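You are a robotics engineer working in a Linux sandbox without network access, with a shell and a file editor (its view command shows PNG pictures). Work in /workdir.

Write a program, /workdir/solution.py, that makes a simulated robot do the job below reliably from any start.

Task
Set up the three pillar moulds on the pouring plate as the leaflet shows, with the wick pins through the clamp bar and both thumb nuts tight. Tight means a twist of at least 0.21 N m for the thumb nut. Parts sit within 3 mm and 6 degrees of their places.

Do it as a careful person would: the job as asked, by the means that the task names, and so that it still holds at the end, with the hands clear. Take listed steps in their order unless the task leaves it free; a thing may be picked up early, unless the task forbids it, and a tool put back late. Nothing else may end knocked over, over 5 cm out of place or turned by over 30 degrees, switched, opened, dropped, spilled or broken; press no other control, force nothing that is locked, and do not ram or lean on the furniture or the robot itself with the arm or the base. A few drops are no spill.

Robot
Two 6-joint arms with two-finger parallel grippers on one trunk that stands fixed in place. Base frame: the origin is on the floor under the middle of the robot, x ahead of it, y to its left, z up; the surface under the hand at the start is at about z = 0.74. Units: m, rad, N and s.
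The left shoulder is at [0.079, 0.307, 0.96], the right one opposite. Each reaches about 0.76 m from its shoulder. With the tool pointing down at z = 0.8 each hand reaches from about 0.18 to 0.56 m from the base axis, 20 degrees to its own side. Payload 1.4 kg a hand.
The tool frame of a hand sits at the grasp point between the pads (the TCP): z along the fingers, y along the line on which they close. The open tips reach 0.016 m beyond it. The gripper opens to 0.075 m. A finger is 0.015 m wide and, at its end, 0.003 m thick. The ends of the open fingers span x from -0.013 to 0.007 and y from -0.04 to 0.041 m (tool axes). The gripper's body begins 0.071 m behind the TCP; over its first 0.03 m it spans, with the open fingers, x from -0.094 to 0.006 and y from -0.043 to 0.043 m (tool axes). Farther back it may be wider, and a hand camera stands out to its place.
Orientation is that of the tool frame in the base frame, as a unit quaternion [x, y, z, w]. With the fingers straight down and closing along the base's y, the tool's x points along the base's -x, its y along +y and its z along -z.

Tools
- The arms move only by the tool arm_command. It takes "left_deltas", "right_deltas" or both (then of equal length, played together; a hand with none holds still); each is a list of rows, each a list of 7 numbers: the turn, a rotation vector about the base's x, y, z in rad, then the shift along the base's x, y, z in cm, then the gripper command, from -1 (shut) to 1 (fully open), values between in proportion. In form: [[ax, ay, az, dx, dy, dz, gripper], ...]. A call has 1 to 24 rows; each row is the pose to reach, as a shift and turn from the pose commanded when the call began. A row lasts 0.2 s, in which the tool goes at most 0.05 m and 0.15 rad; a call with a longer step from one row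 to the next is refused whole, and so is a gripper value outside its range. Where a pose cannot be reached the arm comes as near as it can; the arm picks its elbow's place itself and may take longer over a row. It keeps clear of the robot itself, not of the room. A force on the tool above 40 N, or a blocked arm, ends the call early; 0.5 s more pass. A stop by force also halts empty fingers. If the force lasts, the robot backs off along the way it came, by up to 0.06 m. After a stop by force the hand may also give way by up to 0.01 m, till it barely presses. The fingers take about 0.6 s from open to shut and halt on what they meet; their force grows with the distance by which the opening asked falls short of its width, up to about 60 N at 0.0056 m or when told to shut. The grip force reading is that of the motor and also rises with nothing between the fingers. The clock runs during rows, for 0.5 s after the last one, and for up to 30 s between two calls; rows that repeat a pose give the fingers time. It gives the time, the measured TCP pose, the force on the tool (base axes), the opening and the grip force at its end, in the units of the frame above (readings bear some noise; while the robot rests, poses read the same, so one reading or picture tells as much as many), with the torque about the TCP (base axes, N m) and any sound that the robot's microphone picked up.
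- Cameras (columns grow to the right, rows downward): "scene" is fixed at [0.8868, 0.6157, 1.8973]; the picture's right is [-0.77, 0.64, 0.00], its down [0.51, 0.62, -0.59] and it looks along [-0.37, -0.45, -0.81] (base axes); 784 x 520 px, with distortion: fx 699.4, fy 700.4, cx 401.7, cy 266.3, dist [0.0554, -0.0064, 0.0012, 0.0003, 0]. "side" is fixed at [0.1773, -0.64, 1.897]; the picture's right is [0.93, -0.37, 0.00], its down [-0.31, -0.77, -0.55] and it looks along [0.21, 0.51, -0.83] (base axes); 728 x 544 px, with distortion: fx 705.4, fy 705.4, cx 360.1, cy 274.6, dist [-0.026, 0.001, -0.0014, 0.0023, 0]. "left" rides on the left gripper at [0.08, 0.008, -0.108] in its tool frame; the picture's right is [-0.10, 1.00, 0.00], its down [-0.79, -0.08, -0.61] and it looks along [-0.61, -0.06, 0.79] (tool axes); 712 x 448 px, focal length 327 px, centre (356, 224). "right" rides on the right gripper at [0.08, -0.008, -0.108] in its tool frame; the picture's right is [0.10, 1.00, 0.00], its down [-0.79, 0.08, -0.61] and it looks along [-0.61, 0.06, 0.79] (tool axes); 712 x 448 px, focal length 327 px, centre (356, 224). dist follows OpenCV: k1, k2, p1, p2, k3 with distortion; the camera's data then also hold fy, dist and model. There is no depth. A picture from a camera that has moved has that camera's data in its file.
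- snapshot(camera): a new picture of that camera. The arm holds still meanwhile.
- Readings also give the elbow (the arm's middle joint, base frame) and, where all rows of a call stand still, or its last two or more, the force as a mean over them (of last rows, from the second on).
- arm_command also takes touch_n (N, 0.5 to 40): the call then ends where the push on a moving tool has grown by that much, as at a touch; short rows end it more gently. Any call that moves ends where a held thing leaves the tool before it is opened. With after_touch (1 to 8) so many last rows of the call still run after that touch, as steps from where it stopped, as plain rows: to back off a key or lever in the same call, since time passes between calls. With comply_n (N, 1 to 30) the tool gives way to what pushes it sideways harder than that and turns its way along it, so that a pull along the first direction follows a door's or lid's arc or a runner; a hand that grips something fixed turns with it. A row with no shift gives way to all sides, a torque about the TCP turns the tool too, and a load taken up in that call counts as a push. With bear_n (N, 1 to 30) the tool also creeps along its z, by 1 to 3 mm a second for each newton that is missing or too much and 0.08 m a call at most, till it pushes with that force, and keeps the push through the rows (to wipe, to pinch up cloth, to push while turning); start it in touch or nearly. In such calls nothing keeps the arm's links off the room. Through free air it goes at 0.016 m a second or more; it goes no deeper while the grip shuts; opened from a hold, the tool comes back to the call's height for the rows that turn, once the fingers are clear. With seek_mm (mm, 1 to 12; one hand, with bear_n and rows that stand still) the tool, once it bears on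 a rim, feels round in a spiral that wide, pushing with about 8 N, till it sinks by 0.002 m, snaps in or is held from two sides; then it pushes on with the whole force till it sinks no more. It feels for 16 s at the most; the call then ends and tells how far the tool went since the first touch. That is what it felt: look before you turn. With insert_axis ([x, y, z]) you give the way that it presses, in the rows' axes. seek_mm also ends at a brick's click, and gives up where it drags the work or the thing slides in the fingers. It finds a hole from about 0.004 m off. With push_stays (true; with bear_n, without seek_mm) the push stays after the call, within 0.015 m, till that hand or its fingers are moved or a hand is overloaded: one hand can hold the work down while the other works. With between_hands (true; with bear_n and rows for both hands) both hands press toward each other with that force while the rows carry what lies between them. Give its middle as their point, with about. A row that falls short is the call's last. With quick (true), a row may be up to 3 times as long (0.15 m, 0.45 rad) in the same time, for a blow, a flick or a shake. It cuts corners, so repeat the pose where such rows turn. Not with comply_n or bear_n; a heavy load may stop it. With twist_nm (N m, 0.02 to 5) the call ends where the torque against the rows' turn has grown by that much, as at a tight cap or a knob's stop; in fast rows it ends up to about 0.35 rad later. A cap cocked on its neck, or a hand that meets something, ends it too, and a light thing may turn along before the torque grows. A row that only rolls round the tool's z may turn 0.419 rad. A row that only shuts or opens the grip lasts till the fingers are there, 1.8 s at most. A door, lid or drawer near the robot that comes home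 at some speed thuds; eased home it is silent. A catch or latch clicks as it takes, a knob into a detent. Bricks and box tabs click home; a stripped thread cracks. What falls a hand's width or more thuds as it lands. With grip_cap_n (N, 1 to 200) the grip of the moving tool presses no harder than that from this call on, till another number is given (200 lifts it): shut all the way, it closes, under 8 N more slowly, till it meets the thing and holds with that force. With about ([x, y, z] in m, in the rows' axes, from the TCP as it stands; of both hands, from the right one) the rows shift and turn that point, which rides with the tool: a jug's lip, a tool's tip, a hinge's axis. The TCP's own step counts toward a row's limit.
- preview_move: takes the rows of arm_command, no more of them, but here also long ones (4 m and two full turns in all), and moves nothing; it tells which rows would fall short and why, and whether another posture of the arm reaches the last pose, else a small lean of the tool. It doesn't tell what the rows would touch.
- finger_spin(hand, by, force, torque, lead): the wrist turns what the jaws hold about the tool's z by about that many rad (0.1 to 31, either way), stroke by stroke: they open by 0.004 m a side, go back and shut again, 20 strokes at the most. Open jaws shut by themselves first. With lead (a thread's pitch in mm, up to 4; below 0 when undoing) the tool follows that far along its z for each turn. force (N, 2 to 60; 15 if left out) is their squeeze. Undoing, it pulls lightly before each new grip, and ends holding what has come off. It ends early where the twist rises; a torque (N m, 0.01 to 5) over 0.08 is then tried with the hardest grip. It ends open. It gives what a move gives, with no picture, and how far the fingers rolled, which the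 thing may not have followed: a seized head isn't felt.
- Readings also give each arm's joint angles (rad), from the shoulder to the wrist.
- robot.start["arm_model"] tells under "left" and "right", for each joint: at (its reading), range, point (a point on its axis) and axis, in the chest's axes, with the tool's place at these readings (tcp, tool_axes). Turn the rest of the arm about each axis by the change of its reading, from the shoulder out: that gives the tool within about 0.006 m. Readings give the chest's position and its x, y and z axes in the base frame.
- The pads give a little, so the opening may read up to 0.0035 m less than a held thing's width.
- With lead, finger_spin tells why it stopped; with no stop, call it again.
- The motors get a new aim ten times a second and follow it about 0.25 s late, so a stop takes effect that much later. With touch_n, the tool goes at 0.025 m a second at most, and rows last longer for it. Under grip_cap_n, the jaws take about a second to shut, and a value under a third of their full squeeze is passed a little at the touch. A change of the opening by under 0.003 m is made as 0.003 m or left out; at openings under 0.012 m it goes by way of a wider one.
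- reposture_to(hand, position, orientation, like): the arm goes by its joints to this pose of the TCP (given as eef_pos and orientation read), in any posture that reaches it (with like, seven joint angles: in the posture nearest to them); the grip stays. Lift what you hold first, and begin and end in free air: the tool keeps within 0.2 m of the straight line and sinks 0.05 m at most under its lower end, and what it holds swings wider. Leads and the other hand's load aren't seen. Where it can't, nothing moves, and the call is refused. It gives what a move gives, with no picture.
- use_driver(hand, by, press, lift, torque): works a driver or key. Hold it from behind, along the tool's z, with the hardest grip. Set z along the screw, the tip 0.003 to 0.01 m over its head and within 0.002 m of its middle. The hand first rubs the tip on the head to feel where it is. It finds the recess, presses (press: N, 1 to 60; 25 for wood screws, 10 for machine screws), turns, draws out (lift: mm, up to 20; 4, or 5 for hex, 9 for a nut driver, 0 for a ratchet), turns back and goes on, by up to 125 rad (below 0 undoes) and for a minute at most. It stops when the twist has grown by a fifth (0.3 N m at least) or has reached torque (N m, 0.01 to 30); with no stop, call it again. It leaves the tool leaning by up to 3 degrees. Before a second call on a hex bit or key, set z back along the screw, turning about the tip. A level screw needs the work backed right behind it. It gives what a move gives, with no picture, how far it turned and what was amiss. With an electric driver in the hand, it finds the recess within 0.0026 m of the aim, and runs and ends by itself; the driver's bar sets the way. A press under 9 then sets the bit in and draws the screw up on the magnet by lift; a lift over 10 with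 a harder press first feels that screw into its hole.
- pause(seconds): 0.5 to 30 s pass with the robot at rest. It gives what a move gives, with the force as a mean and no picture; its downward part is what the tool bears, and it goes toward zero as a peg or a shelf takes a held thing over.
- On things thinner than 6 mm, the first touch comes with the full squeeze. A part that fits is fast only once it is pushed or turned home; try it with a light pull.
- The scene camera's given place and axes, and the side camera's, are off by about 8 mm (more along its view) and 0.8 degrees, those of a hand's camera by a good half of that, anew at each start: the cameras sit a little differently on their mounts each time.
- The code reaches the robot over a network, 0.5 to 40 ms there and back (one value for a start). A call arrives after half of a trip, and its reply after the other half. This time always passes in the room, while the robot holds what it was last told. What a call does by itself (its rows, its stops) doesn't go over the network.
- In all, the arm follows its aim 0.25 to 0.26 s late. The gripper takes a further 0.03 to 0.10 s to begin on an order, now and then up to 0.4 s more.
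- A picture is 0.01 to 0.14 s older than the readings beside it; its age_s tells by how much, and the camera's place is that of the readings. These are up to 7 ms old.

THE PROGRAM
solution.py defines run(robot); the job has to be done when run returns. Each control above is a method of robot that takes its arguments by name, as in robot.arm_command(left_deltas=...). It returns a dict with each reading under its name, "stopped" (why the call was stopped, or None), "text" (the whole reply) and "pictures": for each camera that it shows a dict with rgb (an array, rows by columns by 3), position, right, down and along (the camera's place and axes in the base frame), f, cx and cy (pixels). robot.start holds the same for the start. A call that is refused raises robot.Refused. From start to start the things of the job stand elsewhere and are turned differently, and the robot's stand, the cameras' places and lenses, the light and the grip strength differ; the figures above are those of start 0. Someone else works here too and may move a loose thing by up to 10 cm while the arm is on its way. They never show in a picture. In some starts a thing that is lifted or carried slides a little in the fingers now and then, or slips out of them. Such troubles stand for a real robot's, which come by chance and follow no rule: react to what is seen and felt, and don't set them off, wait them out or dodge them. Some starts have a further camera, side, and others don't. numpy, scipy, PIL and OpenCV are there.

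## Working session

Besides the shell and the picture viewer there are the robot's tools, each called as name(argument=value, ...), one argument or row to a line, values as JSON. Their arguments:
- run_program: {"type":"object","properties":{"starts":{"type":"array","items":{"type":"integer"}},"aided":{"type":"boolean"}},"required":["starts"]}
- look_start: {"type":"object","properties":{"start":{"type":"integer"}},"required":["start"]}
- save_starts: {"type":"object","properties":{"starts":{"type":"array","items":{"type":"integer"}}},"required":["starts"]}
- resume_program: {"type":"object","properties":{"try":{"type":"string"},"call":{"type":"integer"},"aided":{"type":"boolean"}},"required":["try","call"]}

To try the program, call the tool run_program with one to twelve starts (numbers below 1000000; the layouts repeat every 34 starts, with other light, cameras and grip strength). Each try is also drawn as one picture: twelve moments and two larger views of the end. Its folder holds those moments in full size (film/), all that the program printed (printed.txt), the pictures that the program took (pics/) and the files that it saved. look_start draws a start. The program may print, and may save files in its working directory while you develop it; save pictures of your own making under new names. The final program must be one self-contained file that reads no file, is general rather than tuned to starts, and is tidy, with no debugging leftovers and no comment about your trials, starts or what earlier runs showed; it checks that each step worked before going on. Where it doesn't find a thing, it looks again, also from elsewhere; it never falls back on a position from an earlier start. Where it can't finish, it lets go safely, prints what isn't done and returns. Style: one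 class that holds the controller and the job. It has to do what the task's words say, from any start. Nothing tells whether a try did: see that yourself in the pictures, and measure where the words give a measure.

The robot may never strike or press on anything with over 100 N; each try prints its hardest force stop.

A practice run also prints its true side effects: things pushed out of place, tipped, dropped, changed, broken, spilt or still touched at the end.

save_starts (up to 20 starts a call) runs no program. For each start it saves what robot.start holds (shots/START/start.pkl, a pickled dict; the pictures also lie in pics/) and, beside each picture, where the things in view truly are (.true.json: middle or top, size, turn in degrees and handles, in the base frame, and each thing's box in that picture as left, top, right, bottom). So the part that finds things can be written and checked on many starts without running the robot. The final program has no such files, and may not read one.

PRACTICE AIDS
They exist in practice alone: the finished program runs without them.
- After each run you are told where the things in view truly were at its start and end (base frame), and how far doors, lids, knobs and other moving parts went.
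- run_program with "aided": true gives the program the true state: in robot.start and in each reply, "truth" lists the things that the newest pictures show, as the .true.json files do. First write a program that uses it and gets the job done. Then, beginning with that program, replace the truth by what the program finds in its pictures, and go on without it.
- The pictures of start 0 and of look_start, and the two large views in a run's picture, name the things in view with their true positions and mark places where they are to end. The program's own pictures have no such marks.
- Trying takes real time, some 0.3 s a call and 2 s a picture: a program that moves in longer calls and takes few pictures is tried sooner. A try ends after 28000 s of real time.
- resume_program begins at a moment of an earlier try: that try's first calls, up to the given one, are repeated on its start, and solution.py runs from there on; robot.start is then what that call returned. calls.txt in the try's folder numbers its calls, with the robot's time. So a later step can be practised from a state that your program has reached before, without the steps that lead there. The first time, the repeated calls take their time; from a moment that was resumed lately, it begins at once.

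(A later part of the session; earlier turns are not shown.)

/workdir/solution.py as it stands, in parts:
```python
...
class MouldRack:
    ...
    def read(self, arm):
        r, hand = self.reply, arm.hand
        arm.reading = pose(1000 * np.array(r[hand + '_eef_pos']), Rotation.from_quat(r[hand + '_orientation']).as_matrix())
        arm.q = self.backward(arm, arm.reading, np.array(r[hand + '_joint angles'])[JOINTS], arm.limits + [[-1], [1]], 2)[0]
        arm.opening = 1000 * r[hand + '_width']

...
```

```bash
cd /workdir && cat src/f_job.py
```

```text
    # ---- Handling ----

    def sight(self, arm, thing):
        """Takes a picture that has to show a thing."""
        self.look(arm)
        if not seen(thing) and not thing.placed:
            self.forget(thing)
        require(seen(thing), f'the {thing.name} is not where it was')

    def approach(self, thing, plan):
        """Brings an open hand to its hold on a part, with two looks on the way."""
        arm, shape = plan.arm, thing.shape

        def target(back):
            return self.where(thing) @ plan.turn @ plan.link @ pose([0, 0, -back])

        require(plan.cost < np.inf, f'the {thing.name} is out of reach')
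        arm.grip = min(shape.width + 30, OPEN)
        require(self.reach(arm, target(BACK)), f'the way to the {thing.name} is blocked')
        self.sight(arm, thing)
        require(not self.lost, 'something has been moved')
        arm.grip = plan.opening
        self.glide(arm, target(16))
        self.sight(arm, thing)
        require(not self.lost, 'something has been moved')
        require(self.settle(arm, target(0), PAD[None], .7), f'the hand does not get round the {thing.name}')

    def grasp(self, thing, plan):
        """Grips a part and lifts it."""
        arm, shape = plan.arm, thing.shape
        self.approach(thing, plan)
        self.jaws(arm, 0, grip_cap_n=10 if shape.soft else 200 if shape.radius > 100 else 40)
        if not (.6 * shape.width if shape.soft else max(shape.width - 4.5, .5)) < arm.opening < shape.width + 2.5:
            self.jaws(arm, plan.opening)
            self.back_off(arm)
            self.forget(thing)
            raise RuntimeError(f'the grip on the {thing.name} failed')
        ideal = inv(plan.link)
        off = gap(ideal, inv(self.where(arm.tool)) @ self.where(thing) @ plan.turn) * [1, 0, 1, 0, 1, 0]
        self.reset(thing, moved(ideal, off), arm.tool, 0)
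        self.P[thing.block, thing.block] = self.slack(thing) / 2
        arm.load, arm.held = thing, arm.opening
        self.lift(arm)

    def lift(self, arm):
        """Raises the held part clear of the board or of all that stands on the plate, and lets go where it is stuck."""
        thing, rise = arm.load, 20
        W, T = self.where(thing), self.where(arm.tool)
        if not self.vacant(W[None, :3, 3], 0)[0]:
            way = SEATS[thing.name.split()[-1]]
            rise = np.clip(BOARD + way.height + way.over - W[2, 3], 5, 120)
        for height in sorted({min(rise, 20), rise}):
            goal = shifted(T, [0, 0, height])
            if self.glide(arm, goal, pace=8, free=False) and gap(self.where(arm.tool), goal)[2] > 13:
                self.release(arm, inv(self.where(self.plate)) @ self.where(thing), self.plate, spread(2, 3, 2, 2))
                raise RuntimeError(f'the {thing.name} is stuck')

    def release(self, arm, T, parent, covariance):
        """Lets go of the held part, which then lies at T in the parent's frame, backs away and looks at it."""
        self.drive(arm, [arm.q], free=False)
        thing, arm.load = arm.load, None
        thing.shape = self.kit[thing.name]
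        self.reset(thing, T, parent, covariance)
        self.jaws(arm, thing.shape.width + 6)
        self.back_off(arm)
        self.sight(arm, thing)

    def back_off(self, arm):
        return any(self.glide(arm, self.where(arm.tool) @ pose([0, 0, -back]), pace=12) for back in (BACK, 50, 30, 15))

    def put_down(self, arm, W):
        """Sets the held part on the board at the pose W."""
        thing = arm.load
        turn = self.setting(arm, W, 20)
        require(turn is not None and self.reach(arm, shifted(W @ turn @ inv(thing.T), [0, 0, 20])),
                f'the {thing.name} cannot be put down')
        self.look(arm)
        T = W @ turn @ inv(thing.T)
        self.glide(arm, T, pace=4, free=False)
        self.press(arm, T, thing.T[:3, 3], 4)
        W = moved(toppled(thing.shape, W) @ turn, gap(W @ turn, self.where(thing)) * [1, 1, 0, 0, 0, 1])
        self.release(arm, W, None, self.resting(4, 4, W))

    def shift(self, thing, spots, fit=lambda W: True):
        """Takes a part to the first of the poses on the board that a hand gets to and that is fit for what follows."""
        grips = self.grips(thing, self.where(thing), ANY_TILT, 9)[:24]
        for W in spots if grips else ():
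            plan = self.plan(thing, grips, W, 20, 8)
            if plan.cost < np.inf and fit(toppled(thing.shape, W)):
                self.grasp(thing, plan)
                return self.put_down(plan.arm, W)
        raise RuntimeError(f'the {thing.name} is out of reach')

    def lay_aside(self, keep=None):
        """Puts down what the hands hold, unless it has the name keep."""
        for arm in self.arms.values():
            thing = arm.load
            if thing is not None and thing.name != keep:
                W = next((W for W in self.spots(thing, self.where(thing)[:3, 3]) if self.setting(arm, W, 20) is not None), None)
                require(W is not None, f'there is no room to put the {thing.name} down')
                self.put_down(arm, W)

    def fetch(self, name, seat, over):
        """Picks up a part with a hand that also gets to its seat, by way of other places on the board if need be."""
        def plan_from(W):
            return self.plan(thing, self.grips(thing, W), self.where(self.plate) @ seat, over)

        def helps(W):
            return plan_from(W).cost < np.inf if W[2, 2] > .9 else self.grips(thing, W, -TILTS[4:6])

        for _ in range(4):
            for thing in self.loose(name):
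                plan = plan_from(self.where(thing))
                if plan.cost < np.inf:
                    self.grasp(thing, plan)
                    return plan.arm
            self.shift(thing, self.spots(thing, (self.where(self.plate) @ seat)[:3, 3]), helps)
        raise RuntimeError(f'the {name} is out of reach')

    def short_of(self, thing, seat):
        """The shift and turn by which a part is off its seat on the plate."""
        return gap(self.where(self.plate) @ seat, self.where(thing))

    def insert(self, arm, seat, way):
        """Sets the held part into its seat, a pose in the plate's frame, and lets go of it."""
        thing = arm.load
        turn = self.setting(arm, self.where(self.plate) @ seat, way.over)
        if turn is None:
            self.lay_aside()
            raise RuntimeError(f'the {thing.name} has to be taken anew')
        seat = seat @ turn

        def target(height, aside=0):
            """The tool's pose with the part at a height over its seat; after each miss a little to another side."""
            side = min(thing.tries, 1) * np.array([np.cos(2.4 * thing.tries), np.sin(2.4 * thing.tries)])
            return self.where(self.plate) @ pose([0, aside, 0]) @ seat @ pose([*side, height]) @ inv(thing.T)

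        def sight_rack():
            aligned = self.look(arm).aligned
            rack = [t for t in self.things if (t.placed or t is self.plate) and t.score is not None]
            self.plate.astray = not aligned or bool(rack) and not any(map(seen, rack))
            require(not self.plate.astray, 'the plate is not where it was')

        def goes_home():
            for catch in way.catches:
                if way.feel:
                    self.press(arm, target(catch), thing.T[:3, 3], 1.5, way.feel * DEG)
                self.glide(arm, target(max(catch - 11, -1)), pace=3, free=False)
                self.P[self.plate.block, self.plate.block] += spread(.3, 0, 0, .1)
                if catch > 12 and self.short_of(thing, seat)[2] > catch - 5.5:
                    return False
            if catch > 12:
                self.glide(arm, target(-1), pace=3, free=False)
            if way.force:
                self.press(arm, target(-1), thing.T[:3, 3], way.force, way.rock * (2.5 if thing.shape.sides else 8) * DEG)
            self.look(arm)
            return self.short_of(thing, seat)[2] < way.short

        entry = way.catches[0]
        require(self.reach(arm, target(way.over, way.aside)), 'the way to the plate is blocked')
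        sight_rack()
        if thing.shape.flips:
            self.shaken = not self.mishaps and any(pin.score is not None and not seen(pin) for pin in self.bare_pins())
            require(not self.shaken, 'a wick pin does not show')
            for height, aside in ((way.over, way.aside), (way.over, 0), (entry + 14, 0)):
                require(self.glide(arm, target(height, aside)), f'the {thing.name} does not get over its wick pin')
            sight_rack()
        for _ in range(3):
            self.glide(arm, target(entry + 5), pace=5)
            sight_rack()
            self.settle(arm, target(entry + 2.5), put(thing.T, thing.shape.feet), .6)
            if goes_home():
                break
            thing.tries += 1
            self.lift(arm)
        else:
            self.shaken = True
            self.lay_aside()
            raise RuntimeError(f'the {thing.name} does not go home')
        above = pose([0, 0, max(self.short_of(thing, seat)[2] - 1.5, 0)])
        self.release(arm, seat @ above, self.plate, spread(.7, 1.2, 1.5, 1.5))
        off = self.short_of(thing, seat)
        require(np.linalg.norm(off[:2]) < 3.2 and -3.5 < off[2] < way.short + 1 and np.linalg.norm(off[3:5]) < way.lean * DEG,
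                f'the {thing.name} does not sit in its place')
        return thing

    # ---- The nuts ----

    def twist_felt(self, arm, nut):
        """The torque with which the hand at rest turns a nut clockwise."""
        lever = (self.where(arm.tool) - self.where(nut))[:3, 3] / 1000
        return self.reply[arm.hand + '_wrist_torque'][2] + np.cross(lever, self.reply[arm.hand + '_ft_force'])[2]

    def around(self, nut, swing, yaws):
        """The tool's poses on a nut at some headings."""
        return np.array([pose(self.where(nut)[:3, 3] - [0, 0, .5], yaw=yaw) @ swing.link for yaw in yaws])

    def stroke(self, nut, swing, torque):
        """Turns the gripped nut through one swing, once it is snug in small steps. Returns whether it took the torque."""
        arm, yaw, step = swing.arm, swing.yaws[0], FINE
        for _ in range(60):
            turn = min(step if nut.snug else np.pi, yaw - swing.yaws[-1])
            if turn < DEG:
                break
            yaws = np.linspace(yaw, yaw - turn, 2 + int(turn / STEP - .01))[1:]
            through = self.drive(arm, self.joints_for(arm, self.around(nut, swing, yaws), arm.q)[0], free=False,
                                 **({'twist_nm': SNUG} if turn > FINE else {}))
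            require(arm.opening > nut.shape.width - 4, 'the thumb nut slipped out of the grip')
            felt, low = self.twist_felt(arm, nut), nut.T[2, 3] < CLAMPED + 2
            yaw = yaws[-1] if through else yaw + gap(self.around(nut, swing, [yaw])[0], self.where(arm.tool))[5]
            nut.snug |= low and (felt > SNUG or not through)
            if low and felt > torque:
                return True
            step = FINE if felt > .12 or not through else min(2 * step, 4 * STEP)
        return False

    def screw(self, nut, torque, height=-np.inf):
        """Turns a nut down, stroke by stroke, till it takes the torque or is at the height."""
        swing = self.swing(self.where(nut)[:3, 3])
        require(swing.value > -np.inf, 'a thumb nut is out of reach')
        arm = swing.arm
        arm.grip = nut.shape.width + 12
        require(self.reach(arm, self.around(nut, swing, swing.yaws)[0] @ pose([0, 0, -30])), 'the way to a thumb nut is blocked')
        for _ in range(45):
            self.P[nut.block, nut.block] += spread(0, .6, 0, 0)
            self.sight(arm, nut)
            if nut.T[2, 3] < height:
                break
            require(self.settle(arm, self.around(nut, swing, swing.yaws)[0], PAD[None], 1.2), 'the hand does not get round a thumb nut')
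            self.jaws(arm, 0, grip_cap_n=200 if nut.snug else 40)
            try:
                done = self.stroke(nut, swing, torque)
            finally:
                self.jaws(arm, nut.shape.width + 11)
            if done:
                break
            self.drive(arm, self.joints_for(arm, self.around(nut, swing, swing.yaws[-3::-2]), arm.q)[0], quick=True)
        else:
            raise RuntimeError('a thumb nut does not come tight')
        self.back_off(arm)
        self.sight(arm, nut)

    # ---- The job ----

    def survey(self):
        for arm in self.arms.values():
            arm.mounted = arm.mounted or self.see_fingers(self.view(arm, self.robot.start['pictures'][arm.hand]))
        self.plate = self.plate or self.find_plate()
        self.site = self.where(self.plate)
        self.find(put(self.site, LANE)[0], fallen=False)

    def pull(self, arm, link, W):
        """Pulls the hooked plate to the pose W, harder each time, with a force square to the fingers so that they stay down."""
        toward = -W[:3, 1]
        goal = shifted(W @ link, 8 * toward)
        try:
            for force in np.arange(6, 20, 1.5):
                self.glide(arm, goal, pace=4, free=False, wrench=np.r_[force * goal[:3, 0], 0, 0, 0])
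                if gap(self.where(arm.tool), goal)[:3] @ toward < 5:
                    break
        finally:
            self.reset(self.plate, shifted(W, gap(goal, self.where(arm.tool))[:3] * [1, 1, 0]), None, self.resting(10, 5))
            self.plate.astray = True
        self.drive(arm, [arm.q], free=False)

    def draw_plate(self):
        """Draws the plate nearer by its rear edge, where it stands too far off for setting the bar on."""
        self.lay_aside()
        bar, way = self.loose('clamp bar')[0], SEATS['bar']

        def cost(pull):
            W = self.where(self.plate) @ pose([0, 5 - pull, 0])
            return self.plan(bar, self.grips(bar, W @ pose([0, -115, 0])), W @ pose([0, 0, way.height]), way.over).cost + pull / 40

        if cost(0) < np.inf:
            return
        W = self.where(self.plate) @ pose([0, -min(range(12, 73, 4), key=cost), 0])
        slab, front = carried(W, self.plate.shape.bodies[0][0]), self.site[:3, 3] - 150 * self.site[:3, 1]
        for thing in self.things:
            if thing is not self.plate and apart([slab], [put(self.where(thing), thing.shape.cloud)]) < 15:
                self.shift(thing, [W @ pose([0, -115, 0])] if thing is bar else self.spots(thing, front))
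        plan = self.plan(self.plate, self.grips(self.plate, self.where(self.plate)), W, 0)
        self.approach(self.plate, plan)
        self.pull(plan.arm, plan.link, W)
        self.withdraw()
        self.catch_up()
        require(cost(5) < np.inf, 'the plate stands too far off')

    def depth(self, thing):
        """How far back on the board a thing lies. Those in front are taken first, so that the others can be carried low."""
        return -np.inf if thing.parent is not None else (inv(self.site) @ self.where(thing))[1, 3]

    def loose(self, name):
        """The parts of a kind that are not yet in place; where there are none, it searches for them."""
        if name in self.missing() and all(t.placed for t in self.things if t.name == name):
            self.find(put(self.site, LANE)[0])
        things = sorted((t for t in self.things if t.name == name and not t.placed), key=self.depth)
        require(things, f'no {name} is to be seen')
        return things

    def mount(self, name, x, what):
        """Puts a part in its place, at x along the plate."""
        way = SEATS[name.split()[-1]]
        under = [t for t in self.things if t.placed and t.shape.soft and abs(t.T[0, 3] - x) < 5]
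        seat = under[0].T @ pose([0, 0, 12]) if way.height == 24 else pose([x, 0, way.height])
        self.lay_aside(keep=name if self.mishaps < 3 else None)
        arm = next((arm for arm in self.arms.values() if arm.load is not None), None) or self.fetch(name, seat, way.over)
        thing = self.insert(arm, seat, way)
        height = thing.T[2, 3] if name == 'thumb nut' else seat[2, 3]
        self.reset(thing, pose([*seat[:2, 3], height], yaw=heading(thing.T)), self.plate, spread(.2, .05, .05, .5))
        thing.placed = what

    def tighten(self, x, *limits):
        self.screw(min((t for t in self.things if t.name == 'thumb nut'), key=lambda t: abs(t.T[0, 3] - x)), *limits)

    def steps(self):
        """The steps that are left, in the leaflet's order: what each achieves, and the step."""
        def first(name):
            return min((self.depth(t) for t in self.things if t.name == name), default=0)

        mounts = [(part.format(form), POCKETS[form][2], f'{part.format(form)} at the {form} pocket')
                  for part in ('{} seal', 'wick pin', '{} tube') for form in sorted(POCKETS, key=lambda form: first(part.format(form)))]
        mounts.append(('clamp bar', 0, 'clamp bar on'))
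        mounts += [(part, x, f'{part} on the {side} stud') for part in ('collar', 'thumb nut') for side, x in zip(HANDS, STUDS)]
        left, right = STUDS
        steps = [('parts found', self.survey), ('plate within reach', self.draw_plate),
                 *((what, partial(self.mount, name, x, what)) for name, x, what in mounts),
                 ('left nut run down', partial(self.tighten, left, SNUG, CLAMPED + 1.1)),
                 ('right nut run down', partial(self.tighten, right, SNUG)),
                 ('left nut tight', partial(self.tighten, left, TIGHT)),
                 ('right nut tight', partial(self.tighten, right, TIGHT)),
                 ('left nut checked', partial(self.tighten, left, TIGHT))]
        return [(what, step) for what, step in steps if what not in self.done]

    def advance(self):
        what, step = self.steps()[0]
        step()
        self.done.add(what)

    def withdraw(self):
        """Takes the hands straight away from whatever they are near."""
        for arm in self.arms.values():
            if self.room([self.where(arm.tool)], arm.opening, arm.load, self.surroundings(arm.load))[0] < 15:
                self.back_off(arm) if arm.load is None else self.lift(arm)

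    def bare_pins(self):
        """The wick pins that are set and have no tube round them yet."""
        placed = [t for t in self.things if t.placed]
        return [pin for pin in placed if pin.name == 'wick pin'
                and not any(t.shape.flips and abs(t.T[0, 3] - pin.T[0, 3]) < 5 for t in placed)]

    def check_pins(self):
        """Looks whether a wick pin has been knocked out, and has it set again."""
        for pin in self.bare_pins():
            point = self.where(pin)[:3, 3]
            if not any(self.peer(point, turns) and (pin.score or 0) > SURE for turns in ((-.3, 0, .3), (-1, -.6), (.6, 1))):
                self.done.discard(pin.placed)
                self.forget(pin)

    def catch_up(self):
        """Finds again what has left its place."""
        if self.plate is not None and self.plate.astray:
            self.find_plate_again()
        while self.lost or self.shaken:
            if self.lost:
                near, self.lost = self.lost[-1], []
                self.find(near)
            else:
                self.check_pins()
                self.shaken = False

    def attempt(self, step):
        """Does a step, and after a mishap does it again from a fresh look. Returns the last mishap if it stays undone."""
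        trouble = None
        for self.mishaps in range(7):
            try:
                if trouble:
                    self.withdraw()
                self.catch_up()
                return step()
            except (RuntimeError, self.robot.Refused) as error:
                trouble = error
        return trouble

    def let_go(self):
        self.withdraw()
        self.lay_aside()
        for arm in self.arms.values():
            require(self.park(arm), 'an arm cannot get clear')

    def run(self):
        trouble = None
        while self.steps() and not trouble:
            trouble = self.attempt(self.advance)
        if trouble:
            print(f'Stopped, as {trouble}. Not done:', '; '.join(what for what, _ in self.steps()))
        trouble = self.attempt(self.let_go)
        if trouble:
            print(f'The hands are not clear, as {trouble}.')


def run(robot):
    MouldRack(robot).run()
```

```bash
cd /workdir && for s in 128 134 135 136; do echo "== $s"; grep -n -i -E "not where|trouble|mishap|slipped|failed|anew|home" runs/059_start$s/log.txt | cut -c1-200 | head -8; done; awk 'length>140{print FILENAME": "FNR": "length}' src/[a-y]_*.py
```

```text
== 128
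84: TROUBLE 66 153.5 RuntimeError('the hexagon seal is not where it was')
== 134
62: TROUBLE 45 112.0 RuntimeError('the round seal is not where it was')
160: TROUBLE 210 349.8 RuntimeError('the hexagon tube does not get over its wick pin')
165: TROUBLE 219 363.6 RuntimeError('the hexagon tube has to be taken anew')
== 135
244: TROUBLE 350 553.4 RuntimeError('the thumb nut is not where it was')
== 136
92: TROUBLE 66 187.2 RuntimeError('the round seal is not where it was')
```

```bash
cd /workdir && cat src/z_dev.py | head -120; cat dev/x2.py
```

```text
import time, pickle, os, traceback
np.set_printoptions(precision=2, suppress=True, linewidth=220)
NM = lambda n: n.replace(' mould', '').replace('pouring ', '').replace('nylon ', '')
Base = MouldRack
say = print


def print(*a, **k):
    if os.getcwd() == '/workdir':
        return say(*a, **k)
    with open('log.txt', 'a') as f:
        say(*a, file=f)


class Dev(Base):
    calls = 0

    def __init__(self, robot):
        super().__init__(robot)
        self.note(robot.start)

    def note(self, r):
        self.now = r.get('truth') or []

    def command(self, arm, aims, **k):
        self.calls += 1
        try:
            return super().command(arm, aims, **k)
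        finally:
            ex = {a: b for a, b in self.reply.items() if 'reach' in a or 'sound' in a}
            if self.reply['stopped'] or ex:
                print('   !', self.calls, self.reply['time_s'], self.reply['stopped'], ex, self.where(arm.tool)[:3, 3].round(), round(arm.opening, 1))

    def anchor(self, arm):
        self.calls += 1
        print('  ANCHOR', self.calls)
        super().anchor(arm)

    def picture(self, arm):
        r = self.robot.snapshot(camera=arm.hand)
        self.calls += 1
        self.note(r)
        if os.path.exists('/workdir/dev/dump'):
            self.dump(f'lk_{self.calls}.pkl', hand=arm.hand, shot=r['pictures'][arm.hand], truth=self.now)
        return r['pictures'][arm.hand]

    def study(self, view):
        t0, arm = time.process_time(), view.arm
        C0 = self.where(arm.camera)
        L0 = arm.load and arm.load.T
        things = list(self.things)
        aligned = super().study(view)
        d = gap(C0, self.where(arm.camera))
        slid = '' if arm.load is None else f' slid {gap(L0, arm.load.T)[:3].round(1)} {(gap(L0, arm.load.T)[3:] / DEG).round(1)}'
        print(f"  look {self.calls} {arm.hand} t={self.reply['time_s']}{'' if aligned else ' UNALIGNED'}", d[:3].round(1), (d[3:] / DEG).round(1),
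              ' '.join(f"{t.name[0]}{t.name.split()[-1][:2]}{t.score:.2f}" for t in things if t.score is not None), round(time.process_time() - t0, 1), slid)
        return aligned

    def adopt(self, view, finds):
        print('  finds', [(f.name, round(float(f.fit.score), 2), (self.where(view.arm.camera) @ f.seen)[:2, 3].round().tolist()) for f in sorted(finds, key=lambda f: -f.fit.score)], round(time.process_time()))
        super().adopt(view, finds)

    def forget(self, thing):
        print('  FORGET', thing.name, self.where(thing)[:3, 3].round(), thing.score)
        super().forget(thing)

    def compare(self, things=None):
        for t in things or self.things:
            W = self.where(t)
            c = put(W, t.shape.middle)[0]
            cands = [x for x in self.now if NM(x['name']) == t.name]
            if cands:
                x = min(cands, key=lambda x: np.linalg.norm(1000 * np.array(x['centre']) - c))
                pl = [p for p in self.now if NM(p['name']) == 'plate']
                rel = pl and put(inv(pose([*(1000 * np.array(pl[0]['centre'][:2])), BOARD], yaw=heading(self.where(self.plate)))), 1000 * np.array([x['centre']]))[0].round(1)
                print('   cmp', t.name, c.round(1), (c - 1000 * np.array(x['centre'])).round(1), round(heading(W) / DEG, 1), x.get('yaw'), 'tilt', x.get('tilt'), 'rel', rel)

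    def dump(self, name, **more):
        nodes = [t for t in self.nodes if hasattr(t, 'shape')]
        shapes = [t.shape for t in nodes]
        for t in nodes:
            t.shape = None if t.shape is self.kit[t.name] else t.shape
        d = {k: v for k, v in self.__dict__.items() if k not in ('robot', 'kit')}
        d['reply'] = {k: v for k, v in self.reply.items() if k != 'pictures'}
        pickle.dump({**d, **more}, open(name, 'wb'))
        for t, shape in zip(nodes, shapes):
            t.shape = shape

    def save(self, stage):
        self.stage = stage
        self.dump(f'ck_{self.calls}.pkl')
        print(f'CHECKPOINT stage {stage} call {self.calls} t={self.reply["time_s"]} cpu={time.process_time():.0f} clock={time.strftime("%H:%M:%S")}')

    @classmethod
    def load(cls, name, robot=None):
        m = cls.__new__(cls)
        m.__dict__.update(pickle.load(open(name, 'rb')))
        m.robot, m.kit, m.mishaps = robot, kit(), 0
        for a in m.arms.values():
            a.fits = getattr(a, 'fits', 30)
        if 'picture' in m.__dict__:
            m.shot = m.__dict__.pop('picture')
        for t in m.nodes:
            if hasattr(t, 'shape'):
                t.tries, t.trust = getattr(t, 'tries', 0), getattr(t, 'trust', 1.)
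                t.shape = t.shape or m.kit[t.name]
                t.shape.flips, t.shape.leans, t.shape.stages = m.kit[t.name].flips, m.kit[t.name].leans, m.kit[t.name].stages
        if not hasattr(m, 'done'):
            m.done, m.shaken = {'parts found', 'plate within reach'}, False
            for t in m.things:
                if t.placed:
                    x = t.T[0, 3]
                    t.placed = 'clamp bar on' if t.name == 'clamp bar' else f"{t.name} on the {HANDS[int(x > 0)]} stud" if abs(x) > 100 else f"{t.name} at the {list(POCKETS)[round(x / 78) + 1]} pocket"
                    m.done.add(t.placed)
        return m

    @classmethod
    def start(cls, robot):


def run(robot):
    Dev.start(robot).go()
```

```bash
cd /workdir && cat src/[a-y]_*.py > solution.py && python3 -c "import ast;ast.parse(open('solution.py').read())" && cp solution.py dev/clean_060.py && cp -r src dev/src_v9 && wc -l solution.py && grep -n "print(\|open(\|truth" solution.py; python3 -m pyflakes solution.py 2>&1 | head
```

```text
1633 solution.py
1626:            print(f'Stopped, as {trouble}. Not done:', '; '.join(what for what, _ in self.steps()))
1629:            print(f'The hands are not clear, as {trouble}.')
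python3.13: No module named pyflakes
```

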